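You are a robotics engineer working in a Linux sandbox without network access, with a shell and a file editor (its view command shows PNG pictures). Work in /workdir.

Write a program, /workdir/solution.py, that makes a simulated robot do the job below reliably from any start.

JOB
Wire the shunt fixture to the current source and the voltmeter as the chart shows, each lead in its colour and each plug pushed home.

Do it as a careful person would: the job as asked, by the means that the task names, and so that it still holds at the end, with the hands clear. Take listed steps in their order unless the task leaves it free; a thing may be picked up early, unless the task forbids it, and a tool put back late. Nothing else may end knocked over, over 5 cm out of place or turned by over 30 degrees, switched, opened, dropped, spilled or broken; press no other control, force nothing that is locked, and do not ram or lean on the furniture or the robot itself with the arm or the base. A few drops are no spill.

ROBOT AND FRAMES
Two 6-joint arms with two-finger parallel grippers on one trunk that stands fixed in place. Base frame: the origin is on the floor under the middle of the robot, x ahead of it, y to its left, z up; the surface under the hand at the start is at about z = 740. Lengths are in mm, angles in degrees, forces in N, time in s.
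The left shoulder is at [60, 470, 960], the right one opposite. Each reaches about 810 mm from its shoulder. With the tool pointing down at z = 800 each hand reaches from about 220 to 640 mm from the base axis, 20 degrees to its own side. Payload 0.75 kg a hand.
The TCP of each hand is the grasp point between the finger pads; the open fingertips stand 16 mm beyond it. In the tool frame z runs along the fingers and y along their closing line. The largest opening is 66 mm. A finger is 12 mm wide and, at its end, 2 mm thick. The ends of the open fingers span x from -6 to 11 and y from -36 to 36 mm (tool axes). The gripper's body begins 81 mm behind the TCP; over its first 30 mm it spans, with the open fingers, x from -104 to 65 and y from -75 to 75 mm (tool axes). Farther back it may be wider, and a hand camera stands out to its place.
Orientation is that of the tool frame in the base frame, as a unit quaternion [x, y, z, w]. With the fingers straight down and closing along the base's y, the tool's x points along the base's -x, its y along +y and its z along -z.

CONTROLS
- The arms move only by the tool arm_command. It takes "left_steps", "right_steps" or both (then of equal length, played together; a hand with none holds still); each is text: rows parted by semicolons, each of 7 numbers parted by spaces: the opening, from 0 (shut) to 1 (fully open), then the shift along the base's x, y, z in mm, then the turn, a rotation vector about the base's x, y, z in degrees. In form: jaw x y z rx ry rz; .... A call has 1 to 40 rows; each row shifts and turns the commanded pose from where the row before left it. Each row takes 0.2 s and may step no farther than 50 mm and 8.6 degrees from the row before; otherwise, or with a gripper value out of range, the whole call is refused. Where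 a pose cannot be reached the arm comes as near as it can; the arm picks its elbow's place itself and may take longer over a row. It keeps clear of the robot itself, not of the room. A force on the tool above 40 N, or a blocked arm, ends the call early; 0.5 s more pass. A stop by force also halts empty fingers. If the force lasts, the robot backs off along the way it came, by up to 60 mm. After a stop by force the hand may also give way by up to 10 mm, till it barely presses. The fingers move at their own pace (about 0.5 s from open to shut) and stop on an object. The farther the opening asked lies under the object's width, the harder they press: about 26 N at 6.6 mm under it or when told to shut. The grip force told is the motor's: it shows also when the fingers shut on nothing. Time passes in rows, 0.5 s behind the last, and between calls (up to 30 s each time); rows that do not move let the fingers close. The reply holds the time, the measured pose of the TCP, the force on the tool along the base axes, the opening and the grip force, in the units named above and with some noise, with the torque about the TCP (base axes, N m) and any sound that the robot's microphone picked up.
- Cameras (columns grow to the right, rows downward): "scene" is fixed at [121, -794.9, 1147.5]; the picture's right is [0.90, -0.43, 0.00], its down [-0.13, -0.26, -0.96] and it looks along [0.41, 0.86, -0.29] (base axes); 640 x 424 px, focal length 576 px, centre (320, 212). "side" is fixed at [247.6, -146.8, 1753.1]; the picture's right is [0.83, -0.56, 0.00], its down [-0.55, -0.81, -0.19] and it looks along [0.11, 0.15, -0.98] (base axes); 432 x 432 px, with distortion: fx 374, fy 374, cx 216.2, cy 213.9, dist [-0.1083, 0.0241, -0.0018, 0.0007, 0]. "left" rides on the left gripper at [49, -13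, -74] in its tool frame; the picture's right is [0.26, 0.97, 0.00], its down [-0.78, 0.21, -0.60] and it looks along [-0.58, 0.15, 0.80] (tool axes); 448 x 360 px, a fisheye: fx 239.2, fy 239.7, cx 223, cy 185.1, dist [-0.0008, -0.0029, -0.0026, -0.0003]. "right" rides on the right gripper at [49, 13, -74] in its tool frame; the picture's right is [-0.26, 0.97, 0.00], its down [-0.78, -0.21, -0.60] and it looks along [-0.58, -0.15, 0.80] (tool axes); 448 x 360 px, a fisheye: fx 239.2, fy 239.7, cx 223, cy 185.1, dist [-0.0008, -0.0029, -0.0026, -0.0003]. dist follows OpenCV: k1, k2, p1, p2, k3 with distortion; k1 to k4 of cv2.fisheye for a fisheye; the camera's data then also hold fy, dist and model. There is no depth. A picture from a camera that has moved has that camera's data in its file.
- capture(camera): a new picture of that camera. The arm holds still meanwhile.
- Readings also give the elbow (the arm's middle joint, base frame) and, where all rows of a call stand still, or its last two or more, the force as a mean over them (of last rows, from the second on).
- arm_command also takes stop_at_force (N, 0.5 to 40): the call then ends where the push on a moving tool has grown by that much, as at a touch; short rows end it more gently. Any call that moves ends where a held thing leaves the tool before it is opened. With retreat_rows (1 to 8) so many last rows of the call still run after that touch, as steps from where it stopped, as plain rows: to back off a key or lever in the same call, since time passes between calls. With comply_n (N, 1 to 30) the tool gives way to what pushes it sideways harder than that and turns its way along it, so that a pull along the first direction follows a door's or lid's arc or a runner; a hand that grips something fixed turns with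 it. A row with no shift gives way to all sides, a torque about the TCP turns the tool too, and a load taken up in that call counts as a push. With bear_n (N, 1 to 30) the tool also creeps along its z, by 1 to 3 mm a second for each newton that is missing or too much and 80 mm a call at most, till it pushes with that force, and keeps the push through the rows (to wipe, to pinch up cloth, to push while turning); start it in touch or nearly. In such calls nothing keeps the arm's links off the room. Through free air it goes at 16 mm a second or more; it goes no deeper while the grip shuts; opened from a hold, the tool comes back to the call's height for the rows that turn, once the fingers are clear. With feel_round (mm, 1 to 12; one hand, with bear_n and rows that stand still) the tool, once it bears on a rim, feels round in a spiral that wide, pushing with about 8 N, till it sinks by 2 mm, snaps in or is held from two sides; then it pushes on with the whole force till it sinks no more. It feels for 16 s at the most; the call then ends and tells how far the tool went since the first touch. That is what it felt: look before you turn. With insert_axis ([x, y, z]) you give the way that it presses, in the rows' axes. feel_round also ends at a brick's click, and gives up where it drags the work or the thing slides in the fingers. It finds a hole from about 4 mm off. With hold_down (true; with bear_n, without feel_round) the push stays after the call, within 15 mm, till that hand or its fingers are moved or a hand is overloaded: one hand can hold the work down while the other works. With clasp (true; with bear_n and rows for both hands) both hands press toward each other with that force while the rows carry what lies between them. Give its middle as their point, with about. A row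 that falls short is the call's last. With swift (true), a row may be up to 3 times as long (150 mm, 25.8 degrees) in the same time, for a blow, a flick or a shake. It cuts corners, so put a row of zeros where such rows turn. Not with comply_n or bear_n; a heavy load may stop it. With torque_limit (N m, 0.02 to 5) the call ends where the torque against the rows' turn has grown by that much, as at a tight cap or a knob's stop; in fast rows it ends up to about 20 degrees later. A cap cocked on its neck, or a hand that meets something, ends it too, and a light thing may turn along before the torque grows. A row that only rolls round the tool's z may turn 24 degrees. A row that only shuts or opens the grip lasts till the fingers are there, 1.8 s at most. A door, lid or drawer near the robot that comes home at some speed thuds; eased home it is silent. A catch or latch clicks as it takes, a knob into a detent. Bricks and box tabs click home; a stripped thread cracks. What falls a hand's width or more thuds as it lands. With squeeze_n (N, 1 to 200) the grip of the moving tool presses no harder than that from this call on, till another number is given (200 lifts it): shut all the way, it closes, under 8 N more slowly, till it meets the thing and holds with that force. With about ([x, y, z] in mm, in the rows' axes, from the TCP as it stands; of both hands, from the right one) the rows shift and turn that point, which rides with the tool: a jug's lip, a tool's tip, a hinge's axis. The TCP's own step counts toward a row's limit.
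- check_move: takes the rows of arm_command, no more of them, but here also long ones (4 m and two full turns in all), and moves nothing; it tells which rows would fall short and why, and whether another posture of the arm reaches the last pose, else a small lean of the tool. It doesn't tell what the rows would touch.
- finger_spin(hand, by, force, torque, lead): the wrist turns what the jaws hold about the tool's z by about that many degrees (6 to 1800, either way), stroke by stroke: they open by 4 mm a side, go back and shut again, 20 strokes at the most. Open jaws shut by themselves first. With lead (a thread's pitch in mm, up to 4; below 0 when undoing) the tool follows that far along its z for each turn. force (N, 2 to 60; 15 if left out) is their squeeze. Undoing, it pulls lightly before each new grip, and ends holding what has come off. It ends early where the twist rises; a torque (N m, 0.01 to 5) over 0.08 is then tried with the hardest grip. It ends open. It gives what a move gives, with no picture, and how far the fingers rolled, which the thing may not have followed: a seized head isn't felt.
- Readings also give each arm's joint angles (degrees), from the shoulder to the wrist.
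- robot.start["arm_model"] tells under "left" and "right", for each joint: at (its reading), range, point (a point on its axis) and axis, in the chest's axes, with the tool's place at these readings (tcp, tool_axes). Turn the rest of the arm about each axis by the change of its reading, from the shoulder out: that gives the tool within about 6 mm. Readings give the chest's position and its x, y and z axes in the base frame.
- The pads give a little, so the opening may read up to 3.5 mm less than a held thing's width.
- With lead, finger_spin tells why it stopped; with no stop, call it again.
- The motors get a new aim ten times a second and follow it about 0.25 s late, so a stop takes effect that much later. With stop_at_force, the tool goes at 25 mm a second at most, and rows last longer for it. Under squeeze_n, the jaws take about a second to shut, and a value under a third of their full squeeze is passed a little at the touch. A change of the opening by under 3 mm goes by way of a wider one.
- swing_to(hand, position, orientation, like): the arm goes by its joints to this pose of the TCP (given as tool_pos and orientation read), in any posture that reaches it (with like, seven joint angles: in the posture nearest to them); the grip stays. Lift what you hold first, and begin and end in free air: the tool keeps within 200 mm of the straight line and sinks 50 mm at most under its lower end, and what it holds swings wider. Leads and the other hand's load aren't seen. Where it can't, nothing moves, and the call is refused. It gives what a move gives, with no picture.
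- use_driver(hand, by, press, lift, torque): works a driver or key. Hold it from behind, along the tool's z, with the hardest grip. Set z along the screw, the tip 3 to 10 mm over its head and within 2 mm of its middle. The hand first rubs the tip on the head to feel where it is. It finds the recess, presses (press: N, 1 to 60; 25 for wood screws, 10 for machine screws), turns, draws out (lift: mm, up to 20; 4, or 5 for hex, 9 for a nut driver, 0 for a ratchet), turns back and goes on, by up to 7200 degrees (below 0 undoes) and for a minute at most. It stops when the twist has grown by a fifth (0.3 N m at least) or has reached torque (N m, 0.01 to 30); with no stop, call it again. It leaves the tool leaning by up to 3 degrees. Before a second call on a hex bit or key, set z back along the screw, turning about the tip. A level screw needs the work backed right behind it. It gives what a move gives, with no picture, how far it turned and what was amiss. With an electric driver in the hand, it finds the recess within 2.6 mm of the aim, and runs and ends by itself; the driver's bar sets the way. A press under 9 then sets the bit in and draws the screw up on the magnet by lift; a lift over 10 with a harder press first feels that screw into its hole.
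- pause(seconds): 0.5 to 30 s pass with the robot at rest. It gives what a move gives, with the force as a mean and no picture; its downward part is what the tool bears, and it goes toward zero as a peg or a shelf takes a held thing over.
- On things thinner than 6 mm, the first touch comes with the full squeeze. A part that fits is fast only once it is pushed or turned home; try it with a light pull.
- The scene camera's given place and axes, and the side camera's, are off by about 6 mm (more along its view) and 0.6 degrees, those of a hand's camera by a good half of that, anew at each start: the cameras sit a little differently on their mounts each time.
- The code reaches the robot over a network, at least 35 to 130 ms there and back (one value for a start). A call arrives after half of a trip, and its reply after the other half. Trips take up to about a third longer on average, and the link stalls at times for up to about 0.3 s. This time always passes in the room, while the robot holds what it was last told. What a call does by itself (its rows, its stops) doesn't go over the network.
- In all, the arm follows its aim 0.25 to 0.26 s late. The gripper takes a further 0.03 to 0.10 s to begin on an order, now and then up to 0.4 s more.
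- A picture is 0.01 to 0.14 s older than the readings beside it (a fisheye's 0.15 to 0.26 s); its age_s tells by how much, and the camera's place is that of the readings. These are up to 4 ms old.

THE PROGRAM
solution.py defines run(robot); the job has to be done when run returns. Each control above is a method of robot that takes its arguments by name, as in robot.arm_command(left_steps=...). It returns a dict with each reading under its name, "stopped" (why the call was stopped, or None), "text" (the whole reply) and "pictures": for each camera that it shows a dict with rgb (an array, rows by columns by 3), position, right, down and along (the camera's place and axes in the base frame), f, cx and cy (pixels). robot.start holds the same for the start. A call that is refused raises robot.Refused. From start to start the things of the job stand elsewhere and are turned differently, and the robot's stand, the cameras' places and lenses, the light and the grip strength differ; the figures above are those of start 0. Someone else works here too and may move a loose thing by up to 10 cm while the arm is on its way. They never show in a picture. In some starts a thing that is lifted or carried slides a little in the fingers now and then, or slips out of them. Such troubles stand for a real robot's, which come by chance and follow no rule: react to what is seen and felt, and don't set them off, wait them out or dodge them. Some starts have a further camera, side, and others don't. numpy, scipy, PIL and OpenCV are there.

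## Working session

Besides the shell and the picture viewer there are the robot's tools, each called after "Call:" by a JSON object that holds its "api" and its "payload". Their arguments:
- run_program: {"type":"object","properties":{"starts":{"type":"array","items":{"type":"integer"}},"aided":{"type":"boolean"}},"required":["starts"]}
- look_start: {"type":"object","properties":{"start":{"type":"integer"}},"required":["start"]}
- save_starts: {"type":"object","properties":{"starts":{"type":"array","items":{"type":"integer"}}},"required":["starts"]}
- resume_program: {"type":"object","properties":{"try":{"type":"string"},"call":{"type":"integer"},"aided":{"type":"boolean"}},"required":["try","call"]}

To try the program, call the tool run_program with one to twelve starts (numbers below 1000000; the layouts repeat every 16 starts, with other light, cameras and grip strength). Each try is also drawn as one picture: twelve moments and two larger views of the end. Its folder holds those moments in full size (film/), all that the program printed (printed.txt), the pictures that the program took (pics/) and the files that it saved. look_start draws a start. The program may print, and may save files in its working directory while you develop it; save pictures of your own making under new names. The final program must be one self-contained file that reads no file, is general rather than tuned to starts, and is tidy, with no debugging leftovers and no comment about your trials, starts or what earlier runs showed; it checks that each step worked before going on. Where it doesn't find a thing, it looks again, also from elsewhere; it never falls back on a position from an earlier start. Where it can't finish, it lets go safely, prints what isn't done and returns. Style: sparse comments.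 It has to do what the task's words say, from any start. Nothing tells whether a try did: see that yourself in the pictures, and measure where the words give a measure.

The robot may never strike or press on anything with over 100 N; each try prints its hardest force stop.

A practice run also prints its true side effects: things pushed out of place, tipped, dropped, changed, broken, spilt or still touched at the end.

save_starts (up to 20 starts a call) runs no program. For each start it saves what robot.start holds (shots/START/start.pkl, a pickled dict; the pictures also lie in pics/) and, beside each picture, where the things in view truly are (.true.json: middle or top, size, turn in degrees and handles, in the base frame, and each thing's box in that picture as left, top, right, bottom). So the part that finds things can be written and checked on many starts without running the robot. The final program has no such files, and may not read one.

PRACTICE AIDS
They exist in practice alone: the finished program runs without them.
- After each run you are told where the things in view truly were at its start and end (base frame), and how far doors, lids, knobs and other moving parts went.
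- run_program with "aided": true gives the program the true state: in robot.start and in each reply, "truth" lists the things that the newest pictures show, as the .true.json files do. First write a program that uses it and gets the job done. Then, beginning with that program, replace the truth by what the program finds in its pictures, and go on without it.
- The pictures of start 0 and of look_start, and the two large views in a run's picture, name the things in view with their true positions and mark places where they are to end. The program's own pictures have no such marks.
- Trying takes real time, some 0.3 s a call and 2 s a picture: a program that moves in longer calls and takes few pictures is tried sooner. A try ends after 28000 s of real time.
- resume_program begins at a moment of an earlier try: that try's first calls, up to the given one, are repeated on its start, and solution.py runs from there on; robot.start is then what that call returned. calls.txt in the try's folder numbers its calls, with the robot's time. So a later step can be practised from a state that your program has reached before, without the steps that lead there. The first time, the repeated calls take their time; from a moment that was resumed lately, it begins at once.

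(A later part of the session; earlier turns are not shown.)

```bash
cd /workdir; cat src/c_plug.py; cat src/z_dev.py; cat build.py ed.py
```

```text
TINT = {'red': (1, -.5, -.5), 'blue': (-.5, -.5, 1), 'yellow': (.5, .5, -1), 'black': (-1, -.5, -.3)}
# Ways for a plug to rest, as height and pitch: flat on the table, or propped up on cables.
RESTS = ((0, 0), (4, -17), (9, -30), (8, 5), (18, 20), (18, -8))


def plug_solids(centre, axis, tail=0.):
    """Body and neck of a plug, with its pin and so much cable."""
    across = unit(np.cross(axis, [.01, .02, 1]))
    ring = heading(np.arange(0, 360, 30.)) @ np.array([across, np.cross(axis, across), axis])
    parts = ((-BODY, BODY, RADIUS), (-NECK, -BODY, NECK_RADII[0]), (-NECK - tail, TIP, CABLE_RADIUS))
    return [np.vstack([centre + s * axis + radius * ring for s in (a, b)]) for a, b, radius in parts]


def plug_pose(x):
    return x[..., :3], heading(x[..., 3], x[..., 4])


class PlugFinder:
    """Fits the outline of a plug, x = (middle of the body, yaw, pitch), to a picture."""

    def __init__(self, camera, colour, hidden=False):
        self.camera = camera
        self.tint = blur((np.sqrt(camera.rgb) if colour == 'black' else camera.rgb) @ np.float32(TINT[colour]), .7)
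        self.grey = blur(camera.rgb.mean(2), .7)
        self.clear = np.where(hidden, 0, camera.clear).astype(np.float32)

    def outline(self, x):
        """Visible outline points as rows: along, radius, angle from the camera, outward along, outward across, on pin."""
        centre, axis = plug_pose(x)
        eye = self.camera.p - centre
        along = eye @ axis
        distance = np.linalg.norm(eye - along * axis)
        sides = ([(s, RADIUS, 0) for s in np.linspace(1 - BODY, BODY - 1, 11)]
                 + [(s, np.interp(-s, (BODY, NECK), NECK_RADII), 0) for s in np.linspace(1 - NECK, -BODY - 2, 5)]
                 + [(-NECK - s, CABLE_RADIUS, 0) for s in (2, 3.5, 5)]
                 + [(TIP - s, PIN_RADIUS, 1) for s in np.linspace(2.5, 11, 5)])
        rows = [(s, r, k * np.arccos(min(r / distance, 1)), 0, 1, pin) for s, r, pin in sides for k in (-1, 1)]
        for s, r, pin, angles in ((BODY, RADIUS, 0, np.linspace(-1.2, 1.2, 9)), (TIP - .5, .9, 1, (-.7, 0, .7)),
                                  (-BODY, RADIUS, 0, (-1.35, -1.2, -1.05, -.9, .9, 1.05, 1.2, 1.35)),
                                  (-NECK, NECK_RADII[1], 0, (-1.15, 1.15))):
            rows += [(s, r, a + np.pi * ((along - s) * s > 0), np.sign(s) * np.cos(a), abs(np.sin(a)) / 2, pin)
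                     for a in angles]
        rows = np.array(rows)
        points = self.surface(x, rows)[0]
        sight = points[:, None] - centre + unit(self.camera.p - points)[:, None] * np.arange(.5, 40, .5)[:, None]
        s = sight @ axis
        radius = np.interp(s, [-45, -44, -NECK - .1, -NECK, -BODY - .1, -BODY, BODY, BODY + .1, TIP - 2, TIP - 1],
                           [-1, CABLE_RADIUS, CABLE_RADIUS, *NECK_RADII[::-1], RADIUS, RADIUS, PIN_RADIUS, PIN_RADIUS, -1])
        return rows[(np.linalg.norm(sight - s[..., None] * axis, axis=-1) > radius - .1).all(1)]

    def surface(self, x, rows):
        """Points, tangents and outward directions of the outline rows."""
        centre, axis = plug_pose(x)
        eye = self.camera.p - centre
        facing = unit(eye - (eye * axis).sum(-1, keepdims=True) * axis)
        centre, axis, facing, across = (v[..., None, :] for v in (centre, axis, facing, np.cross(axis, facing)))
        s, r, angle, out_along, out_across = (rows[:, i, None] for i in range(5))
        cos, sin = np.cos(angle), np.sin(angle)
        return (centre + s * axis + r * (cos * facing + sin * across),
                np.where(out_along == 0, axis, cos * across - sin * facing), out_along * axis + out_across * sin * across)

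    def pixels(self, x, rows):
        points, tangents, outward = self.surface(x, rows)
        uv = self.camera.project(points)
        normal = unit(self.camera.project(points + .1 * tangents) - uv)[..., ::-1] * [1, -1]
        return uv, normal * np.sign(((self.camera.project(points + .1 * outward) - uv) * normal).sum(-1, keepdims=True))

    def edge(self, uv, normal, on_pin, half):
        inner, outer = uv - half * normal, uv + half * normal
        step = np.where(on_pin > 0, np.abs(sample(self.grey, inner) - sample(self.grey, outer)),
                        sample(self.tint, inner) - sample(self.tint, outer))
        return step * (sample(self.clear, uv) > .99)

    def search(self, x, changes):
        rows = self.outline(x)
        normal = self.pixels(x, rows)[1]
        uv = self.camera.project(self.surface(x + changes, rows)[0])
        return x + changes[np.tanh(self.edge(uv, normal, rows[:, 5], 1.5) / .15).mean(1).argmax()]

    def lying(self, x, height, pitch):
        ray = self.camera.p - x[:3]
        x = x + np.r_[height * ray / ray[2], 0, pitch]
        changes = lattice(np.arange(-9, 9.1, 1.5), np.arange(-3, 3.1), [0], np.arange(-8, 8.1, 4), [0])
        changes[:, :3] = changes[:, :3] @ turn([0, 0, -x[3]])
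        x, quality = self.refine(self.search(x, changes), x, (8, 8, 5, 15, 12) if height else (8, 8, 1, 15, 3))
        x[3] = (x[3] + 180) % 360 - 180
        return x, quality * (.9 if height else 1)

    def refine(self, x, expected, spread):
        """The fitted pose, and the share of its visible outline that lies on an edge."""
        prior = np.diag(np.array(spread, float) ** -2)
        for reach in (3, 2, 1.5):
            rows = self.outline(x)
            uv, normal = self.pixels(x, rows)
            steps, every = np.arange(-reach, reach + .01, .1), np.arange(len(rows))
            edge = self.edge(uv[:, None] + steps[:, None] * normal[:, None], normal[:, None], rows[:, 5:], .8)
            near = (edge * np.exp(-.5 * (steps / reach) ** 2)).argmax(1)
            peak = np.where(np.abs(np.arange(len(steps)) - near[:, None]) <= 4, edge, -1).argmax(1)
            strength = np.clip(edge[every, peak] / .06, 0, 1) * (peak > 0) * (peak < len(steps) - 1)
            found = uv + steps[peak][:, None] * normal
            for _ in range(3):
                trials = x + np.vstack([np.zeros(5), .01 * np.eye(5)])
                misfit = ((self.camera.project(self.surface(trials, rows)[0]) - found) * normal).sum(-1)
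                slope, misfit = (misfit[1:] - misfit[0]) / .01, misfit[0]
                weighted = slope * (strength * (1 - .4 * rows[:, 5])) ** 2 / (.36 + misfit ** 2)
                x = x - np.linalg.solve(weighted @ slope.T + prior, weighted @ misfit + prior @ (x - expected))
        visible = sample(self.clear, found) > .99
        good = strength * (np.abs(misfit) < 1) * visible
        part = np.where(rows[:, 3] != 0, 0, np.where(rows[:, 1] == RADIUS, 1, 2))
        worst = min(good[part == k].sum() / max((visible & (part == k)).sum(), 6) for k in range(3))
        return x, (worst + good.sum() / max(visible.sum(), .6 * len(rows))) / 2


class TableMap:
    """What a picture shows on the table, seen from above with 1 mm to a cell."""

    def __init__(self, camera, middle, half):
        self.camera = camera
        self.corner = np.r_[np.subtract(middle[:2], half), TABLE + RADIUS]
        shape = 2 * half[0] + 1, 2 * half[1] + 1
        self.points = self.corner + lattice(range(shape[0]), range(shape[1]), [0]).reshape(*shape, 3)
        rgb, self.seen = camera.unwarp(self.points)
        self.seen &= np.linalg.norm(self.points - camera.p, axis=-1) < 400
        grey = rgb.mean(2)
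        plain = self.seen & (np.ptp(rgb, axis=2) < .25 * grey)
        plain &= grey > .6 * (np.percentile(grey[plain], 70) if plain.any() else 0)
        weight = cv2.resize(plain.astype(np.float32), None, fx=.25, fy=.25, interpolation=cv2.INTER_AREA)[..., None]
        small = cv2.resize(rgb * plain[..., None], None, fx=.25, fy=.25, interpolation=cv2.INTER_AREA)
        table = ((blur(small, 5) + .001 * small.sum((0, 1)) / (weight.sum() + 1e-6))
                 / (blur(weight, 5)[..., None] + .001))
        ratio = rgb / (cv2.resize(table, shape[::-1]) + .01)
        red, green, blue = (ratio / (ratio.max(2, keepdims=True) + .05)).transpose(2, 0, 1)
        tints = {'red': red - np.maximum(green, blue) - .18, 'blue': np.minimum(blue - red, 1.5 * (blue - green)) - .26,
                 'yellow': np.minimum(green - blue, 1.5 * (green - .62 * red)) - .15, 'black': .68 - ratio[..., 0]}
        self.paint = {colour: np.clip(tint / .16, 0, 1) * self.seen for colour, tint in tints.items()}
        coloured = self.paint['red'] + self.paint['blue'] + self.paint['yellow']
        self.paint['black'] *= np.clip((.95 - ratio.max(2)) / .2, 0, 1) * np.clip(1 - 1.5 * coloured, 0, 1)
        self.taken = np.max(list(self.paint.values()), axis=0)

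    def covering(self, colour):
        """The cells that show a lead of another colour."""
        others = np.max([paint for other, paint in self.paint.items() if other != colour], axis=0) - self.paint[colour]
        return grow(~grow(others < .6, 1), 1)

    def plugs(self, colour, hints=()):
        """Plugs of a colour on the table, as (x, quality), the surest first; near a hint they may be propped up."""
        covering, cells = self.covering(colour), lattice(*[np.arange(-42., 43, 2)] * 2).reshape(43, 43, 2)
        paint, maybe = (cv2.resize(image.astype(np.float32), None, fx=.5, fy=.5, interpolation=cv2.INTER_AREA)
                        for image in (self.paint[colour], covering))
        maybe = np.maximum(paint, np.minimum(.6 * maybe, 3 * blur(paint, 2)))
        yaws, scores = np.arange(-180, 180, 7.5), []
        for yaw in yaws:
            s, r = cells @ heading(yaw)[:2], np.abs(cells @ heading(yaw + 90)[:2])
            inside = ((np.abs(s) < 14) & (r < 4.6), .8), ((s > -34) & (s < -16) & (r < 2), .2)
            outside = (((np.abs(s) < 16) & (r > 9) & (r < 13), -.5), ((s > 21) & (s < 30) & (r < 6), -.25),
                       ((s > -38) & (s < -24) & (r > 5) & (r < 9), -.25))
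            scores.append(sum(cv2.filter2D(image, -1, sum(w * part / part.sum() for part, w in parts).astype(np.float32))
                              for image, parts in ((maybe, inside), (paint, outside))))
        best, score, guesses = np.argmax(scores, axis=0), np.max(scores, axis=0), [self.shown(x) for x in hints]
        while score.max() > .45 and len(guesses) < 7:
            cell = np.unravel_index(score.argmax(), score.shape)
            guesses.append(np.r_[self.corner + [2 * cell[0] + .5, 2 * cell[1] + .5, 0], yaws[best[cell]], 0])
            s, r = self.around(guesses[-1])[:, :2 * len(score):2, :2 * score.shape[1]:2]
            score[(np.abs(s) < 22) & (np.abs(r) < 6)] = 0
        hidden, (u, v) = np.zeros_like(self.camera.clear), self.camera.project(self.points[covering]).round().astype(int).T
        hidden[v, u] = True
        finder, found = PlugFinder(self.camera, colour, grow(hidden, 1)), []
        for x in guesses:
            rests = RESTS if any(np.linalg.norm(x[:2] - hint[:2]) < 45 for hint in hints) else RESTS[:1]
            fits = [max((finder.lying(x + [0, 0, 0, flip, 0], *rest) for rest in rests), key=second) for flip in (0, 180)]
            x, quality = max(((x, quality * self.likeness(x, colour, covering)) for x, quality in fits), key=second)
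            if quality > .35:
                found.append((x, quality))
        return distinct(found)

    def shown(self, x):
        """The pose that a raised plug seems to have on the table."""
        centre, axis = plug_pose(x)
        rays = np.array([centre, centre + axis]) - self.camera.p
        centre, ahead = self.camera.p + rays * (self.corner[2] - self.camera.p[2]) / rays[:, 2:]
        return np.r_[centre, bearing(ahead - centre), 0]

    def around(self, x):
        """Each cell's place along and across a plug, in the plane that the plug lies in."""
        axes = turn(UP * x[3]) @ turn([0, -x[4], 0])
        eye, rays = (self.camera.p - x[:3]) @ axes, (self.points - self.camera.p) @ axes
        return (eye - rays * eye[2] / np.minimum(rays[..., 2:], -1)).transpose(2, 0, 1)[:2]

    def likeness(self, x, colour, covering):
        s, r = self.around(x)
        body, ahead = (np.abs(s) < 14) & (np.abs(r) < 5), (s > 21) & (s < 34) & (np.abs(r) < 6)
        if not body.any() or not ahead.any():
            return 0.
        paint = self.paint[colour]
        return (paint[body].sum() / (1 - .7 * covering[body]).sum()
                * (1 - .6 * np.where(self.seen, paint, .4)[ahead].mean()))

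    def trace(self, x, colour):
        """Poses along a plug's neck and cable, 5 mm apart, each heading toward the plug."""
        paint = blur(np.maximum(self.paint[colour], .4 * (self.covering(colour) | ~self.seen)).astype(np.float32), 1)
        x = self.shown(x)
        paths = np.array([[np.r_[x[:3] - 21 * heading(x[3]) + aside * heading(x[3] + 90), x[3] + bend, 0]]
                          for aside, bend in lattice(np.arange(-3, 3.1), [-8, 0, 8])])
        score, bends = sample(paint, (paths[:, 0, :3] - self.corner)[:, 1::-1]), np.arange(-12, 13, 4.)
        for _ in range(20):
            paths, bend = np.repeat(paths, len(bends), 0), np.tile(bends, len(paths))
            step = paths[:, -1] + np.outer(bend, [0, 0, 0, 1, 0])
            step[:, :3] -= 5 * heading(step[:, 3])
            score = np.repeat(score, len(bends)) + sample(paint, (step[:, :3] - self.corner)[:, 1::-1]) - (bend / 25) ** 2
            keep = np.argsort(-score)[:500]
            paths, score = np.concatenate([paths, step[:, None]], 1)[keep], score[keep]
        return paths[0]

    def crossed(self, x, colour, radius, start, end):
        """How much of another cable runs across this stretch of a plug or cable: about 1 for each."""
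        s, r = self.around(x)
        band = (s > start) & (s < end)
        beside = min(self.taken[band & (np.abs(side * r - radius - 4) < 2)].sum() for side in (1, -1)) / 20
        return max(beside, self.covering(colour)[band & (np.abs(r) < radius + 1)].sum() / (10 * radius + 10))

    def clearance(self, x, colour, radius):
        """How crowded a grasp is, and how far to the left and right the fingertips come down most freely."""
        s, r = self.around(x)
        cost, sides = self.crossed(x, colour, radius, -7, 9), []
        for side in (1, -1):
            band = (np.abs(s - 1) < 8) & (side * r > radius + 1.5)
            crowd, room = min((self.taken[band & (side * r < room + 4.5)].sum() / 150 + .025 * (radius + 5.5 - room), room)
                              for room in radius + np.array([1.5, 2.8, 4.2, 5.5]))
            cost += crowd
            sides.append(room)
        return cost, *sides


def distinct(plugs):
    kept = []
    for x, quality in sorted(plugs, key=lambda plug: -plug[1]):
        offsets = [(x[:3] - other[:3]) @ turn([0, 0, other[3]]) for other, _ in kept]
        if not any(abs(along) < 25 and abs(across) < 8 for along, across, _ in offsets):
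            kept.append((x, quality))
    return kept




def overlaid(camera, colour, x, radius):
    """Along how many millimetres a cable of another colour lies on top of a held plug or cable."""
    axes = turn(UP * x[3]) @ turn([0, -x[4], 0])
    along, angle = np.meshgrid(np.arange(-15, 15.), np.radians(np.arange(-75, 76, 7.5)), indexing='ij')
    uv = camera.project(x[:3] + np.stack([along, radius * np.sin(angle), radius * np.cos(angle)], -1) @ axes.T)
    red, green, blue = rgb = np.array([sample(plane, uv) for plane in blur(camera.rgb, .8).transpose(2, 0, 1)])
    top = rgb.max(0) + .04
    shows = {'red': red - np.maximum(green, blue) > .35 * top, 'blue': np.minimum(blue - red, 1.5 * (blue - green)) > .48 * top,
             'yellow': np.minimum(green - blue, 1.5 * (green - .62 * red)) > .25 * top}
    if radius == RADIUS:
        inside = camera.silhouette(plug_solids(*plug_pose(x))[:1]) & camera.clear
        shows['black'] = (np.ptp(rgb, axis=0) < .3 * top) & (top < .3) & (sample(grow(~inside, 2) * 1., uv) == 0)
    return max((cells.sum(1) > 1).sum() for other, cells in shows.items() if other != colour)


import pickle as _pickle, time as _time, traceback as _tb
np.set_printoptions(precision=2, suppress=True, linewidth=250, legacy='1.25')
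_OUT = None
_LOG = []
_TRUE = {}


def say(*a):
    print(len(_LOG) - 1, *a, file=_OUT, flush=True)


def heard():
    return [l for l in _LOG[-1][2]['text'].split('\n') if not l.startswith(('left', 'right', 'chest', 't:'))]


def truth(name):
    i = [n for n, v in (('current source', 'EARTH MINUS PLUS'), ('shunt fixture', 'A B C D'), ('bench voltmeter', 'VOLTS COM AMPS')) if name in v.split()][0]
    if i not in _TRUE: return ''
    b = _TRUE[i]; R = turn(UP * (b['yaw'] + 90)); y = {'MINUS': 0, 'PLUS': -38, 'A': 57, 'B': 19, 'C': -19, 'D': -57, 'VOLTS': 38, 'COM': 0}[name]
    S = np.r_[b['centre'][:2], 776.1] + R @ [-55, y, 0]
    col = [c for c in CHART if name in CHART[c]][0]
    P = [t for t in _LOG[-1][2].get('truth') or [] if t['name'] == col + ' banana plug']
    if not P: return 'T none'
    t = min(P, key=lambda t: np.linalg.norm(t['centre'] - S))
    return 'T %s yaw %.0f tilt %s box %s' % (((t['centre'] - S) @ R).round(1), (t['yaw'] - b['yaw'] + 90) % 180 - 90, t['tilt'], b['centre'][:2])


def compare(found, wanted):
    seen = {}
    for e in _LOG[-12:]:
        for c in CHART:
            P = [t for t in e[2].get('truth') or [] if t['name'] == c + ' banana plug' and t['centre'][2] < 770]
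            for t in P:
                seen.setdefault(c, [])
                seen[c] = [u for u in seen[c] if np.linalg.norm(np.subtract(u['centre'], t['centre'])) > 8] + [t]
    out = []
    for c in CHART:
        if not wanted[c]: continue
        T = list(seen.get(c, []))
        for i, (x, q) in enumerate(found[c]):
            m = [t for t in T if np.linalg.norm(t['centre'][:2] - x[:2]) < 13]
            if m: T.remove(m[0])
            out.append('%s%s(%.0f,%.0f,%.0f q%.2f%s)' % (c[:3], '' if i < len(wanted[c]) else '-extra', x[0], x[1], x[3], q, '' if m or not seen else ' FALSE'))
        out += ['%s MISSED%s yaw %s tilt %s' % (c, t['centre'], t['yaw'], t['tilt']) for t in T]
    return ' '.join(out)


class _Logged:
    def __init__(self, robot):
        self._r, self.start, self.Refused = robot, robot.start, robot.Refused
        self._note('start', {}, robot.start)

    def _note(self, name, kw, o):
        o = dict(o); o['pictures'] = {k: dict(p, rgb=cv2.imencode('.png', np.ascontiguousarray(p['rgb']))[1]) for k, p in (o.get('pictures') or {}).items()}
        _LOG.append((name, kw, o))
        for t in o.get('truth') or []: _TRUE[t['name']] = t

    def __getattr__(self, name):
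        def call(**kw):
            o = getattr(self._r, name)(**kw); self._note(name, kw, o); return o
        return call


_run = run


def run(robot):
    global _OUT
    _OUT = open('out.txt', 'w'); t0, c0 = _time.time(), _time.process_time()
    try:
        _run(_Logged(robot))
    except Exception:
        say(_tb.format_exc()); print(_tb.format_exc()[-600:])
    finally:
        say('real', _time.time() - t0, 'cpu', _time.process_time() - c0, 'pictures', sum(e[0] == 'capture' for e in _LOG))
        _pickle.dump(_LOG, open('log.pkl', 'wb'))
import sys,glob,re
final='final' in sys.argv
s=''.join(open(f).read() for f in sorted(glob.glob('/workdir/src/*.py')) if not(final and 'z_dev' in f))
if final: s=''.join(l for l in s.splitlines(True) if not l.rstrip().endswith('#D'))
open('/workdir/solution.py','w').write(s);compile(s,'solution.py','exec');print(len(s.splitlines()),'lines')
def sub(f,a,b):
    f='/workdir/src/'+f;s=open(f).read(); assert s.count(a)==1,(f,s.count(a),a); open(f,'w').write(s.replace(a,b))
def between(f,a,b,new):
    f='/workdir/src/'+f;s=open(f).read(); assert s.count(a)==1,(f,s.count(a),a); i=s.index(a); j=s.index(b,i+len(a)) if b else len(s); open(f,'w').write(s[:i]+new+s[j:])
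```

```bash
cd /workdir; sed -n 1,345p src/e_job.py
```

```text
LEAN = tool_axes(18)
GRASP = np.array([4., 0, -11.8, 0, 0])
HAND = np.vstack(finger_solids(26, 1) + finger_solids(26, -1)
                 + [lattice(np.linspace(-104, 65, 22), np.linspace(-75, 75, 16), [-81])])
FINGERTIPS = np.vstack([lattice(np.linspace(-1.2 - .36 * d, 8.4 + .2 * d, 4), np.linspace(-1, 1, 9) * (13.4 + .42 * d),
                                [FINGER_END - d]) for d in range(0, 55, 6)])
LYING, CARRIED = TABLE + RADIUS, TABLE + 62
BODY_GAP, LEAD_GAP = (9, 13), (1.2, 13)
# Rolls of the hand to try, as the slack that the arm must keep and the largest roll.
TABLE_ROLLS, SOCKET_ROLLS, LAST_ROLLS = ((24, 6), (14, 12)), ((24, 10), (14, 22)), ((8, 26),)
# Stages of a push: the depth that the pin is aimed at, and the force that is added.
PUSH = ((4, 1), (8, 4.5), (12, 7.5), (14, 9.5), (14, 11), (14, 12.5), (14, 14), (14, 16))


def hand_pose(centre, yaw, roll, held):
    """The tool's pose that puts a plug level at centre; held is the plug's x as seen from the upright hand."""
    R = turn(UP * yaw) @ turn([roll, 0, 0]) @ turn([0, held[4], 0]) @ turn(UP * -held[3])
    return centre - R @ held[:3], R @ LEAN


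def table_grasp(roll, across=0., opening=22., pitch=0.):
    """The grasp of a place on the table that just sets the lower fingertip down."""
    lower = opening / 2 + 2.4 - np.sign(roll) * across
    return np.array([0, across, GRASP[2] - lower * abs(np.sin(np.radians(roll))), 0, -pitch])


def behind(plug, distance):
    return plug - distance * np.r_[heading(*plug[3:]), 0, 0]


def cable_between(a, b):
    """Roughly where the cable between two plugs runs, as seen from above."""
    t = np.linspace(0, 1, 60)[:, None]
    weights = [1, 3, 3, 1] * t ** np.arange(4) * (1 - t) ** np.arange(4)[::-1]
    for bow in range(60, 330, 5):
        path = weights @ np.array([behind(a, NECK), behind(a, bow), behind(b, bow), behind(b, NECK)])[:, :2]
        if np.linalg.norm(np.diff(path, axis=0), axis=1).sum() > CABLE_LENGTH:
            break
    return path


class Bench:
    def __init__(self, robot):
        self.arms = [Arm(robot, side) for side in ('left', 'right')]
        self.boxes = instruments()
        self.box_of = {name: box for box in self.boxes for name in box.sockets}
        self.wired, self.snapped, self.checked, self.bad_grasps, self.maps = set(), set(), set(), [], []
        self.attempts, self.snags, self.reseats = (collections.Counter() for _ in range(3))
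        self.arm, self.socket, self.held, self.outline, self.prepared = self.arms[0], None, None, 0., False

    # Getting about

    def use(self, arm):
        """Park the other arm."""
        if self.arm is not arm:
            self.park(self.arm)
            self.arm = arm

    @staticmethod
    def rise(arm, height):
        p, R = arm.pose
        if p[2] < height - 5:
            arm.move(np.r_[p[:2], height], R)

    @property
    def front(self):
        """The x of the nearest corner of any instrument."""
        return min(box.solid()[:, 0].min() for box in self.boxes) if self.prepared else 460.

    def travel(self, arm, p, R, height):
        """Go across the bench at a height, and never sideways close along the instruments."""
        self.rise(arm, height)
        (at, axes), limit = arm.pose, self.front - (26 if self.held is None else TIP + self.held[0] + 44)
        stops = [(np.r_[limit, place[1:]], turned) for place, turned in ((at, axes), (p, R))
                 if abs(p[1] - at[1]) > 20 and place[0] > limit + 3]
        if self.held is not None:
            return self.carry(arm, stops + [(p, R)])
        for stop in stops:
            arm.step(*stop)
        arm.move(p, R)

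    def carry(self, arm, stops):
        """Go in short steps, and turn back as soon as a caught cable drags on the soft arm."""
        way, arm.strain = [arm.pose], np.zeros(6)
        drags = []  #D
        for p, R in stops:
            at, axes = way[-1]
            twist = turn_of(R @ axes.T)
            count = int(max(np.linalg.norm(p - at) / 25, np.linalg.norm(twist) / 15)) + 1
            for share in np.arange(1, count + 1) / count:
                way.append((at + share * (p - at), turn(share * twist) @ axes))
                arm.step(*way[-1])
                drags.append(round(arm.drag))  #D
                if arm.drag > min(15 + 8 * self.snags[self.socket], 40):
                    say('SNAG', drags)  #D
                    self.snags[self.socket] += 1
                    arm.move(*way[-4:][0])
                    raise Setback(f'the {COLOUR[self.socket]} lead is caught on the way')
        say('carry', drags)  #D

    def park(self, arm):
        self.rise(arm, TABLE + 90)
        arm.opening = OPEN
        self.travel(arm, np.array([300, 280 * arm.sign, TABLE + 210]), tool_axes(), TABLE + 90)

    def view(self, arm, p, R):
        self.use(arm)
        self.rise(arm, TABLE + 75)
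        arm.opening = OPEN
        self.travel(arm, np.array(p, float), R, TABLE + 75)
        return arm.look()

    def overview(self, x, y):
        arm = self.arm if abs(y) < 70 else self.arms[int(y < 0)]
        return self.view(arm, [x, y, TABLE + 187], tool_axes(20))

    def fits(self, arm, p, R, slack=14):
        return not any(box.holds(p + HAND @ R.T, 4) for box in self.boxes) and arm.chain.reaches(p, R, slack)

    def roll_for(self, arm, centre, yaw, held, choices):
        """The least roll that brings a plug there within the arm's reach, or None."""
        for slack, limit in choices:
            for roll in sorted(np.arange(-limit, limit + 1, 2.), key=abs):
                if abs(yaw) < 140 and self.fits(arm, *hand_pose(centre, yaw, roll, held), slack):
                    return roll
        return None

    def roll_on_table(self, arm, place, pitch=0.):
        return self.roll_for(arm, np.r_[place[:2], LYING], place[3], table_grasp(0, pitch=pitch), TABLE_ROLLS)

    def roll_at_socket(self, arm, name, held=GRASP, choices=SOCKET_ROLLS + LAST_ROLLS):
        return self.roll_for(arm, self.home(name), self.box_of[name].yaw, held, choices)

    def stance(self, arm, plug):
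        """How far behind a lying plug's middle the arm reaches down, and with what roll; or None."""
        for back in (GRASP[0], 8, 21, 35, 50, 65):
            roll = self.roll_on_table(arm, behind(plug, back))
            if roll is not None:
                return back, roll
        return None

    def from_plugs(self, points, names):
        """Places of points as seen from the plugs in these sockets, x counted from just behind their necks."""
        places = [(points - self.home(name)) @ self.box_of[name].axes + [NECK + 8, 0, 0] for name in names]
        return np.reshape(places, (-1, 3)).T

    def blocked(self, p, R, names):
        x, y, z = self.from_plugs(p + FINGERTIPS @ R.T, names)
        return np.any((x > 0) & (np.hypot(y, z) < RADIUS + 1))

    def overhang(self, plug, names):
        """How far a lying plug reaches in under the plugs in these sockets."""
        x, y, _ = self.from_plugs(plug[:3] + np.outer([-BODY, 0, BODY, TIP], heading(plug[3])), names)
        return x[np.abs(y) < 15].max(initial=0)

    def home(self, name):
        box = self.box_of[name]
        return box.socket(name) - SEATED * box.axes[:, 0]

    # Finding the instruments and the leads

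    def prepare(self):
        """Calibrate each hand's camera on its fingers, then the arms on the instruments' fronts."""
        for arm in self.arms:
            self.park(arm)
        for arm in self.arms:
            nominal = arm.mount
            for x, y, pitch in ((290, 60, -30), (300, 150, -22), (330, 0, -35), (290, 60, -15)):
                self.view(arm, [x, y * arm.sign, TABLE + 90], tool_axes(pitch))
                nominal.rgb = arm.mount.rgb
                arm.mount, quality = fit_mount(nominal, arm.gap)
                say('mount', arm.side, arm.mount.p - nominal.p, turn_of(arm.mount.R @ nominal.R.T), quality)  #D
                if quality > .85:
                    break
        sightings, missing = [], list(self.boxes)
        for y in (-150, 0, 150, 75, -75, 225, -225):
            camera = self.overview(320, y)
            seen, match, box = max(((*box.search(camera, (-7, 0, 7), (-6, 0, 6)), box) for box in missing),
                                   key=lambda fit: fit[1])
            say('find', box.title, y, match)  #D
            box.place(camera, seen)
            if match > .8 and all(np.linalg.norm(box.origin - other.origin) > 100 for _, _, other, _ in sightings):
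                sightings.append((self.arm, self.arm.q, box, seen))
                missing.remove(box)
            if not missing:
                break
        else:
            raise Setback('an instrument was not found')
        ordered = sorted(self.boxes, key=lambda box: box.origin[1])
        for arm in self.arms:
            for box in ordered[::-arm.sign][:2]:
                for back, across, height, yaw, roll in ((95, 35, 70, -10, 0), (120, -25, 85, 10, -10)):
                    p = box.origin + box.axes @ [-back, across * arm.sign, height]
                    R = tool_axes(28, box.yaw + yaw * arm.sign, roll * arm.sign)
                    if not self.fits(arm, p, R):
                        continue
                    camera = self.view(arm, p, R)
                    seen, match = box.align(box.relative(camera), 15, 6)
                    if match < .85:
                        seen, match = box.search(camera, box.yaw + np.array([-7, 0, 7]), (-6, 0, 6))
                    say('sighting', box.title, match, seen.p - box.relative(camera).p)  #D
                    if match > .85:
                        sightings.append((arm, arm.q, box, box.align(seen, 30, 10, blurs=[.7])[0]))
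                        misfit = calibrate(self.arms, self.boxes, sightings)
        self.prepared = True
        say('calibrated', misfit, [arm.offset for arm in self.arms], [(box.origin, box.yaw) for box in self.boxes])  #D

    def wired_plugs(self):
        return [solid for name in self.wired for solid in plug_solids(self.home(name), self.box_of[name].axes[:, 0], 12)]

    def sight(self, box, camera):
        """Bring a box's place up to date; give the camera's pose in its frame, or None if it isn't made out."""
        def align():
            return box.align(box.relative(camera.without(self.wired_plugs())), 3, .8, slide=8)

        before, (seen, match) = (box.origin, box.yaw), align()
        match0 = match  #D
        if match < .8:
            box.place(camera, box.search(camera, box.yaw + np.arange(-21, 22, 7), [0])[0])
            seen, match = max((seen, match), align(), key=lambda fit: fit[1])
        box.place(camera, seen)
        say('sight', box.title, round(match0, 2), round(match, 2), box.origin - before[0], round(box.yaw - before[1], 1))  #D
        if match > .72 and np.linalg.norm(box.origin - before[0]) < (130 if match > .78 else 15):
            return camera.at(seen.p, seen.R)
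        box.origin, box.yaw = before
        return None

    def tabletop(self, camera):
        return camera.without([box.solid() for box in self.boxes] + self.wired_plugs())

    def survey(self):
        """Top views of the table from before each instrument and then, as long as more are asked for, from elsewhere."""
        cameras = []
        for box in sorted(self.boxes, key=lambda box: -self.arm.sign * box.origin[1]):
            for x, aside in ((320, 0), (285, 25), (320, -50)):
                cameras.append(self.overview(x, box.origin[1] + aside))
                if self.sight(box, cameras[-1]):
                    break
        yield cameras
        yield [self.overview(270, y) for y in (110, -110)]
        yield [self.view(self.arms[int(y < 0)], [x - 140, y, TABLE + 90], tool_axes(35))
               for x, y, _ in sorted((box.origin for box in self.boxes), key=lambda origin: origin[1])]
        yield [self.overview(330, y) for y in (260, -260)]

    def loose_plugs(self):
        """The plugs still on the table, by the socket that each is to go to."""
        wanted = {colour: [name for name in names if name not in self.wired] for colour, names in CHART.items()}
        found, self.maps = {colour: [] for colour in CHART}, []
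        for cameras in self.survey():
            sides = [box.origin[1] + k * (box.width / 2 + 40) for box in self.boxes for k in (-1, 1)]
            for camera in cameras:
                self.maps.append(TableMap(self.tabletop(camera), (380, 0), (160, 350)))
                for colour in filter(wanted.get, CHART):
                    found[colour] = distinct(found[colour] + [(x, quality - .3 * (not min(sides) < x[1] < max(sides)))
                                                              for x, quality in self.maps[-1].plugs(colour)])
            if all(sum(quality > .55 for _, quality in found[colour]) >= len(wanted[colour]) for colour in CHART):
                break
        say('loose', compare(found, wanted))  #D
        plugs = {}
        for colour, names in wanted.items():
            ends = sorted((x for x, quality in found[colour][:len(names)] if quality > .35), key=lambda x: x[1])
            if len(ends) == 1:
                names = [min(names, key=lambda name: abs(self.home(name)[1] - ends[0][1]))]
            plugs.update(zip(sorted(names, key=lambda name: self.home(name)[1]), ends))
        return plugs

    # Planning

    def choose(self, plugs):
        """The socket to wire next, the arm that picks its plug up and the arm that plugs it in.

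        The order is sought that least buries the plugs still to come under wired plugs and their cables.
        """
        def travel(name):
            return self.home(name)[1] - plugs[name][1]

        def end(name, wired):
            if name in wired:
                return np.r_[self.home(name), self.box_of[name].yaw, 0]
            pivot = 50 * np.tanh(travel(MATE[name]) / 80) if MATE[name] in wired - self.wired else 0
            return plugs[name] - [0, 0, 0, pivot, 0]

        def of_lead(name, wired):
            return wired & {name, MATE[name]}

        @functools.cache
        def hindrance(name, own, other, others):
            """How much the wired plug other, with its cable, is in the way of a plug."""
            plug = end(name, own)
            cost = 6. * self.blocked(*hand_pose(plug[:3], plug[3], 0, GRASP), [other]) + (self.overhang(plug, [other]) > 0)
            if MATE[other] in others or MATE[other] in plugs:
                path = cable_between(end(other, others), end(MATE[other], others))
                spread = 11 + .12 * np.linalg.norm(path[:, None] - path[[0, -1]], axis=-1).min(1)
                body = plug[:2] + np.outer([-14, 0, 14], heading(plug[3])[:2])
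                near = np.exp(-.5 * (np.linalg.norm(path - body[:, None], axis=-1) / spread) ** 2)
                cost += 5 * near.max(1).mean() / len(others)
            return cost

        @functools.cache
        def ways(name, own):
            options, mate = [], MATE[name]
            stances = {arm: self.stance(arm, end(name, own)) for arm in self.arms}
            rolls = {arm: self.roll_at_socket(arm, name) for arm in self.arms}
            cost = 0.
            if mate in plugs and mate not in own:
                crosses = 0 < (plugs[mate][1] - plugs[name][1]) / travel(name) < 1
                cost = 5 * np.exp(-(travel(name) / 60) ** 2) + 2 * crosses
            for picker, setter in itertools.product(self.arms, repeat=2):
                if stances[picker] and rolls[setter] is not None:
                    back, roll = stances[picker]
                    effort = min(back - GRASP[0], 17) / 3 + back / 50 + abs(roll) / 24 + (rolls[setter] / 15) ** 2
                    options.append((cost + effort, picker, setter))
            return options

        @functools.cache
        def plan(wired):
            options = []
            for name in sorted(plugs.keys() - wired):
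                own = of_lead(name, wired)
                cost = plan(wired | {name})[0] - 100 + sum(hindrance(name, own, other, of_lead(other, wired))
                                                           for other in wired - own)
                if wired == self.wired:
                    cost += 3 * max(self.attempts[name] - 1, 0)
                options += [(cost + effort + (picker is not setter) * (1 + .35 * len(wired)), name, picker, setter)
                            for effort, picker, setter in ways(name, own)]
            return min(options, key=lambda option: option[0], default=(0, None, None, None))

        _, name, picker, setter = plan(frozenset(self.wired))
        w, text = frozenset(self.wired), []  #D
        while plan(w)[1]:  #D
            c, n, a, b = plan(w); w = w | {n}; text.append('%s(%s%s %.1f)' % (n, a.side[0], b.side[0], c - plan(w)[0] + 100))  #D
        say('plan', *text)  #D
        if name is None:
            raise Setback('no plug is in sight and within reach')
        return name, picker, setter

    def free_spot(self, plug, picker, setter, near=None):
        """A free place on the table, in reach of both arms and of the lead, for the plug that was at plug."""
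        table, name = self.maps[0], self.socket
        seen = sum(other.seen for other in self.maps)
        taken = sum(other.taken - .6 * other.paint[COLOUR[name]] for other in self.maps)
        taken = np.where(seen, taken / np.maximum(seen, 1), .1)
        s, r = table.around(table.shown(plug))
        taken[(np.abs(s) < 35) & (np.abs(r) < 10)] = 0
        taken, footprint = blur(taken.astype(np.float32), 4), lattice(np.arange(-30, 49, 6.), np.arange(-18, 19, 6.), [0])
```

```bash
cd /workdir; sed -n 346,700p src/e_job.py
```

```text
        last, spots = self.front - (72 if self.wired else 50), []
        for x, y, yaw in lattice(np.arange(322, last, 8.), np.arange(-240, 241, 6.), [-15, 0, 15]):
            centre = np.array([x, y, LYING])
            if MATE[name] in self.wired and np.linalg.norm(centre - self.home(MATE[name])) > .75 * CABLE_LENGTH:
                continue
            give, take = (arm.chain.slack(*hand_pose(centre, yaw, roll * arm.sign, GRASP))
                          for arm, roll in ((picker, -8), (setter, 0)))
            if give > 16 and take > 16:
                crowd = sample(taken, (centre - table.corner + footprint @ turn(UP * -yaw))[:, 1::-1]).mean()
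                detour = abs(y - self.home(name)[1]) / 250 if near is None else abs(y - near) / 80
                spots.append((22 * crowd + detour - min(take, 50) / 50 - x / 200 + abs(yaw) / 100, x, y, yaw))
        for cost, x, y, yaw in sorted(spots):
            spot = np.array([x, y, LYING, yaw, 0])
            if all(self.roll_on_table(arm, behind(spot, GRASP[0])) is not None for arm in (picker, setter)):
                say('spot', spot, round(cost, 2))  #D
                return spot
        raise Setback('there is no place to lay the plug')

    # Handling a plug

    def hover(self, arm, plug, colour):
        """Look closely at a lying plug from above it; give its pose and the top view."""
        self.use(arm)
        arm.opening = 40
        for count in range(3):
            stance = self.stance(arm, plug)
            if not stance:
                raise Setback(f'the {colour} plug is out of reach')
            p, R = hand_pose(np.r_[behind(plug, stance[0])[:2], LYING + 52], plug[3], stance[1], table_grasp(0))
            if count == 0:
                self.travel(arm, p + 28 * UP, R, TABLE + 90)
            arm.move(p, R)
            table = TableMap(self.tabletop(arm.look()), plug[:2].round(), (90, 90))
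            near = [(np.linalg.norm(x[:2] - plug[:2]) - 40 * quality, x) for x, quality in table.plugs(colour, [plug]) if quality > .42]
            say('hover', plug, stance, [np.r_[x, (np.linalg.norm(x[:2] - plug[:2]) - d) / 40].round(2).tolist() for d, x in near])  #D
            if not near:
                raise Setback(f'the {colour} plug is not where it was')
            plug, before = min(near, key=lambda fit: fit[0])[1], plug
            if np.linalg.norm(plug[:2] - before[:2]) < 14 and heading(plug[3]) @ heading(before[3]) > .95:
                return plug, table
        raise Setback(f'the {colour} plug does not lie still')

    def best_grasp(self, arm, table, plug, colour):
        """Where to take a lying plug: by its body if that is free and in reach, or else by its neck or cable."""
        places = [(behind(plug, back), back, RADIUS, .012 * abs(back - GRASP[0])) for back in (4, 0, 8, -4)]
        for i, place in enumerate(table.trace(plug, colour)[:12]):
            paint = sample(table.paint[colour], (place[None, :3] - table.corner)[:, 1::-1])[0]
            places.append((place, 21 + 5 * i, CABLE_RADIUS if i > 1 else NECK_RADII[i], 1.4 + .03 * i + 3 * (1 - paint)))
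        options = []
        for place, back, radius, cost in places:
            crowd, left, right = table.clearance(place, colour, radius)
            cost += crowd + sum(1.5 * np.exp(-((place[:2] - bad) ** 2).sum() / 50) for bad in self.bad_grasps)
            options.append((cost, place, back, left, right))
        for cost, place, back, left, right in sorted(options, key=lambda option: option[0]):
            centre = np.r_[place[:2], max(LYING, place[2] - 4)]
            for pitch in (place[4] - np.clip(place[4], -12, 3), 0):
                roll = self.roll_on_table(arm, place, pitch)
                if roll is None or cost > 4.5:
                    continue
                held = table_grasp(roll, (right - left) / 2, left + right, pitch)
                p, R = hand_pose(centre, place[3], roll, held)
                if not self.blocked(p, R, self.wired):
                    say('grasp', 'cost %.2f' % cost, 'back', back, 'roll', roll, 'room %.1f %.1f' % (left, right), 'pitch %.0f' % pitch)  #D
                    return place, p, R, left + right, np.r_[back, 0, held[2] + place[2] - centre[2], 0, place[4] - pitch]
        raise Setback(f'the fingers cannot get at the {colour} plug')

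    @staticmethod
    def grasp(arm, p, R, opening, widths):
        """Come down with the fingers shut, so that they part the cables overhead; then open them and take hold."""
        arm.grip(1)
        for height in (42, 28, 17):
            arm.step(p + R @ LEAN.T @ [-height / 2, 0, height], R)
        say('over', arm.pose[0] - p - R @ LEAN.T @ [-8.5, 0, 17])  #D
        arm.grip(opening)
        arm.press(p - .7 * UP, R)
        high = arm.pose[0][2] - p[2]
        if high > 1.5:
            arm.press(p - (.7 + min(high, 4)) * UP, R)
        high = arm.pose[0][2] - p[2]
        say('down', arm.pose[0] - p, arm.gap)  #D
        arm.ease_off()
        if high > 3.5:
            raise Setback('something lies in the way of the fingers')
        arm.grip(0)
        say('grip', arm.pose[0] - p, arm.gap)  #D
        if not widths[0] < arm.gap < widths[1]:
            raise Setback('the fingers did not close on the lead alone')

    def pick(self, arm, plug, colour):
        """Lift a plug; tell whether it is held by its body."""
        plug, table = self.hover(arm, plug, colour)
        place, p, R, opening, held = self.best_grasp(arm, table, plug, colour)
        by_body = held[0] < BODY
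        self.bad_grasps.append(place[:2])
        self.grasp(arm, p, R, opening, BODY_GAP if by_body else LEAD_GAP)
        self.bad_grasps.pop()
        self.held = held
        draw = np.zeros(5)
        if table.crossed(plug, colour, RADIUS, 6 - held[0], TIP + 2) > .5 > table.crossed(place, colour, RADIUS, -45, -7):
            draw[:3] = -min(TIP + held[0], 60) * heading(place[3])
        draw[0] -= self.overhang(plug + draw, self.wired)
        p = p + draw[:3] + UP
        if draw.any() and self.fits(arm, p, R, 8) and not self.blocked(p, R, self.wired):
            say('slide out', draw[:2])  #D
            arm.press(p, R)
        self.rise(arm, CARRIED - held[2])
        if arm.gap < LEAD_GAP[0]:
            raise Setback(f'the {colour} lead slipped out')
        return by_body

    def inspect(self, camera, colour, fresh):
        """Bring the plug's place between the fingers up to date."""
        arm = self.arm
        if not BODY_GAP[0] < arm.gap < BODY_GAP[1]:
            raise Setback(f'the {colour} plug slipped')
        finder = PlugFinder(camera.at(LEAN @ arm.mount.p, LEAN @ arm.mount.R), colour)
        expected = self.held * [1, 0, 1, 0, 1]
        held, quality = (expected, 0.) if fresh else finder.refine(self.held, expected, (1.5, .5, .7, 1.5, 2))
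        say('held', held, round(quality, 2))  #D
        if fresh or quality < .75 * self.outline:
            changes = lattice(np.arange(-8, 8.1), [-.7, 0, .7], np.arange(-4, 4.1), [0], np.arange(-15, 15.1, 3))
            other, self.outline = finder.refine(finder.search(expected, changes), expected, (4, .5, 1.5, 1.5, 6))
            say('held fresh', other, round(self.outline, 2))  #D
            if self.outline > quality + .1:
                held, quality = other, self.outline
        if quality > .3:
            self.held = held
        elif fresh or quality < .12:
            raise Setback(f'the {colour} plug cannot be made out in the hand')

    def plug_in_hand(self):
        p, R = self.arm.pose
        centre, axis = plug_pose(self.held)
        return p + R @ LEAN.T @ centre, R @ LEAN.T @ axis

    def pin_from(self, mouth, box):
        centre, axis = self.plug_in_hand()
        return (centre + TIP * axis - mouth) @ box.axes

    def let_go(self, opening):
        """Open the fingers and draw them up past the plug."""
        arm, self.held = self.arm, None
        arm.grip(opening)
        p, R = arm.pose
        arm.step(p + R @ LEAN.T @ [0, 0, 20], R)
        self.rise(arm, TABLE + 75)

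    def lay(self, spot):
        arm = self.arm
        roll = self.roll_on_table(arm, behind(spot, self.held[0])) or 0.
        p, R = hand_pose(np.r_[behind(spot, self.held[0])[:2], LYING], spot[3], roll, table_grasp(roll, opening=14))
        self.travel(arm, p + (CARRIED - LYING) * UP, R, CARRIED - self.held[2])
        for height in (28, 12):
            arm.step(p + height * UP, R)
        arm.press(p, R)
        say('lay', spot, roll, arm.pose[0] - p, arm.gap)  #D
        arm.ease_off()
        self.let_go(19)

    def approach(self, name):
        """Bring the pin just before its socket, by sight; give the socket's mouth and the roll, or None if it is off."""
        arm, box, colour = self.arm, self.box_of[name], COLOUR[name]
        mouth, roll = box.socket(name), None
        for count, (distance, height) in enumerate([(85, 15), (28, 0), (12, 0), (4, 0)]):
            if count < 2:
                roll = self.roll_at_socket(arm, name, self.held)
            if roll is None or not -18 < self.held[4] < 14:
                raise Setback(f'the {colour} plug cannot be brought to {name} in this grasp')
            p, R = hand_pose(mouth - (TIP + distance) * box.axes[:, 0] + height * UP, box.yaw, roll, self.held)
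            if count == 0:
                self.travel(arm, np.r_[p[:2], max(p[2], arm.pose[0][2])], R, p[2] - 15)
            elif arm.step(p, R) > 8 and count > 1:
                raise Setback(f'the {colour} lead is caught')
            camera = arm.look()
            self.inspect(camera, colour, fresh=count == 0)
            camera = camera.without(plug_solids(*self.plug_in_hand(), tail=40) + self.wired_plugs(), 3)
            expected = box.relative(camera.nudged(np.r_[box.socket(name) - mouth, 0, 0, 0]))
            seen, match = box.align(expected, 3, .7, slide=3 * (count == 0))
            if match > .72:
                mouth = camera.p + camera.R @ seen.R.T @ ([0, box.sockets[name], SOCKET_HEIGHT] - seen.p)
            elif count < 2 and match < .55:
                raise Setback(f'socket {name} is not where it was')
            say('approach', distance, 'roll', roll, 'match %.2f' % match, 'miss', self.pin_from(mouth, box), 'mouth', mouth - box.socket(name), truth(name))  #D
        return (mouth, roll) if np.hypot(*self.pin_from(mouth, box)[1:]) < 2.5 else None

    def push(self, name, mouth, roll, stages):
        """Press the plug along the socket's axis, giving the soft joints the lead that the force takes up.

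        Tell whether the pin went in.
        """
        arm, box = self.arm, self.box_of[name]
        inward, arm.heard = box.axes[:, 0], ''
        self.snapped.discard(name)
        for depth, force in stages:
            goal = arm.joints(*hand_pose(mouth + (depth - TIP) * inward, box.yaw, roll, self.held))
            jacobian = arm.chain.forward(goal)[2]
            play = np.clip(np.linalg.solve(jacobian, np.r_[inward, 0, 0, 0]) / .02, -1, 1) * arm.PLAY
            give = np.degrees(jacobian[:3].T @ inward) / 1000 / arm.STIFFNESS
            arm.command(goal + play + give * force)
            reached = self.pin_from(mouth, box)[0]
            say('push', depth, force, self.pin_from(mouth, box), truth(name), arm.heard)  #D
            if 'snap' in arm.heard or reached > 18 or (depth > 4 and reached < 2):
                break
        arm.command(arm.q)
        if 'snap' in arm.heard:
            self.snapped.add(name)
        return reached > 2

    def plug_in(self, name):
        arm, box = self.arm, self.box_of[name]
        for _ in range(3):
            aimed = self.approach(name)
            if aimed and self.push(name, *aimed, PUSH[:-2]):
                break
            say('REDO')  #D
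            p, R = arm.pose
            arm.move(p - 30 * box.axes[:, 0], R)
        else:
            raise Setback(f'the pin does not enter socket {name}')
        self.wired.add(name)
        self.reseats[name] = 0
        self.let_go(22)
        self.secure(name)

    def check(self, arm, name):
        """How far a plug stands out of its socket, or None if it is not to be seen there."""
        box = self.box_of[name]
        for aside in (0, 14, -14):
            centre = self.home(name) + box.axes @ [-12 - abs(aside), aside, 48]
            roll = self.roll_for(arm, centre, box.yaw, GRASP, SOCKET_ROLLS + LAST_ROLLS)
            seen = roll is not None and self.sight(box, self.view(arm, *hand_pose(centre, box.yaw, roll, GRASP)))
            if seen:
                finder = PlugFinder(seen, COLOUR[name])
                home = np.array([-SEATED, box.sockets[name], SOCKET_HEIGHT, 0, 0])
                x = finder.search(home, lattice(np.arange(-12, 2.1, .5), [-.5, 0, .5], [0], [0], [0]))
                x, quality = finder.refine(x, home, (10, .4, .2, 1, .5))
                say('check', name, x - home, round(quality, 2), truth(name))  #D
                if quality > .3:
                    return home[0] - x[0]
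        return None

    def secure(self, name):
        """Make sure that a socket holds its plug and that it is home."""
        box = self.box_of[name]
        rolls = {arm: self.roll_at_socket(arm, name) for arm in self.arms}
        strain = {arm: abs(roll) for arm, roll in rolls.items() if roll is not None}
        arm = self.arm if self.arm in strain else min(strain, key=strain.get, default=self.arm)
        while True:
            out = self.check(arm, name)
            if out is None:
                self.wired.discard(name)
                raise Setback(f'there is no {COLOUR[name]} plug in socket {name}')
            sure = name in self.snapped or self.reseats[name] > 1
            if (sure and out < 2.3) or (self.reseats[name] and out < 1.2):
                return
            if self.reseats[name] > 4 or not strain:
                raise Setback(f'the plug in socket {name} does not go home')
            self.reseats[name] += 1
            say('RESEAT', name)  #D
            arm = min(strain, key=lambda other: strain[other] + 6 * (other is not arm))
            if arm is not self.arm:
                out = self.check(arm, name) or out
            self.use(arm)
            self.grasp(arm, *hand_pose(self.home(name) - out * box.axes[:, 0], box.yaw, rolls[arm], GRASP), 22, BODY_GAP)
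            self.held, self.checked = GRASP, set()
            try:
                self.push(name, box.socket(name), rolls[arm], PUSH[2:])
            finally:
                self.let_go(22)

    def put_down(self, at_free_spot):
        arm = self.arm
        p, R = arm.pose
        if p[0] > self.front - 70:
            arm.move(np.r_[self.front - 80, p[1:]], R)
        centre, axis = self.plug_in_hand()
        here = np.r_[centre[:2], LYING, bearing(axis), 0]
        self.lay(self.free_spot(here, arm, arm, here[1]) if at_free_spot else here)

    def recover(self):
        """Lay down what is in the hand, then lift the hand and draw it back from the instruments."""
        arm = self.arm
        for at_free_spot in (True, False):
            if self.held is not None and arm.gap > LEAD_GAP[0]:
                with contextlib.suppress(Setback):
                    self.put_down(at_free_spot)
        with contextlib.suppress(Setback):
            if arm.opening < 40:
                self.let_go(max(arm.opening, 19))
        with contextlib.suppress(Setback):
            p, R = arm.pose
            arm.move(np.array([min(p[0], self.front - 70), p[1], max(p[2], TABLE + 100)]), R)

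    def wire_next(self):
        plugs = self.loose_plugs()
        name, picker, setter = self.choose(plugs)
        plug, self.socket = plugs[name], name
        say('=====', name, plug, picker.side, setter.side)  #D
        self.attempts[name] += 1
        for _ in range(3):
            if self.pick(picker, plug, COLOUR[name]) and picker is setter:
                return self.plug_in(name)
            plug, picker = self.free_spot(plug, picker, setter), setter
            self.lay(plug)
        raise Setback(f'the {COLOUR[name]} plug cannot be taken by its body')

    def check_all(self):
        """Go along the sockets until every plug is found home with none touched since."""
        while unchecked := self.wired - self.checked:
            name = min(unchecked, key=lambda name: self.home(name)[1])
            self.secure(name)
            self.checked.add(name)

    def work(self):
        """Wire and check everything; give the sockets that are not done."""
        for _ in range(26):
            try:
                if not self.prepared:
                    self.prepare()
                elif len(self.wired) < len(COLOUR):
                    self.checked.clear()
                    self.wire_next()
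                else:
                    self.check_all()
                    say('DONE')  #D
                    break
            except Setback as setback:
                print('Trying again:', setback)
                say('SETBACK', setback)  #D
                self.recover()
        for arm in self.arms:
            with contextlib.suppress(Setback):
                self.park(arm)
        return [name for name in COLOUR if name not in (self.checked if len(self.wired) == len(COLOUR) else self.wired)]


def run(robot):
    missing = Bench(robot).work()
    print('Not done: ' + ', '.join(f'the {COLOUR[name]} plug in {name}' for name in missing) if missing
          else 'All eight plugs are home.')
```

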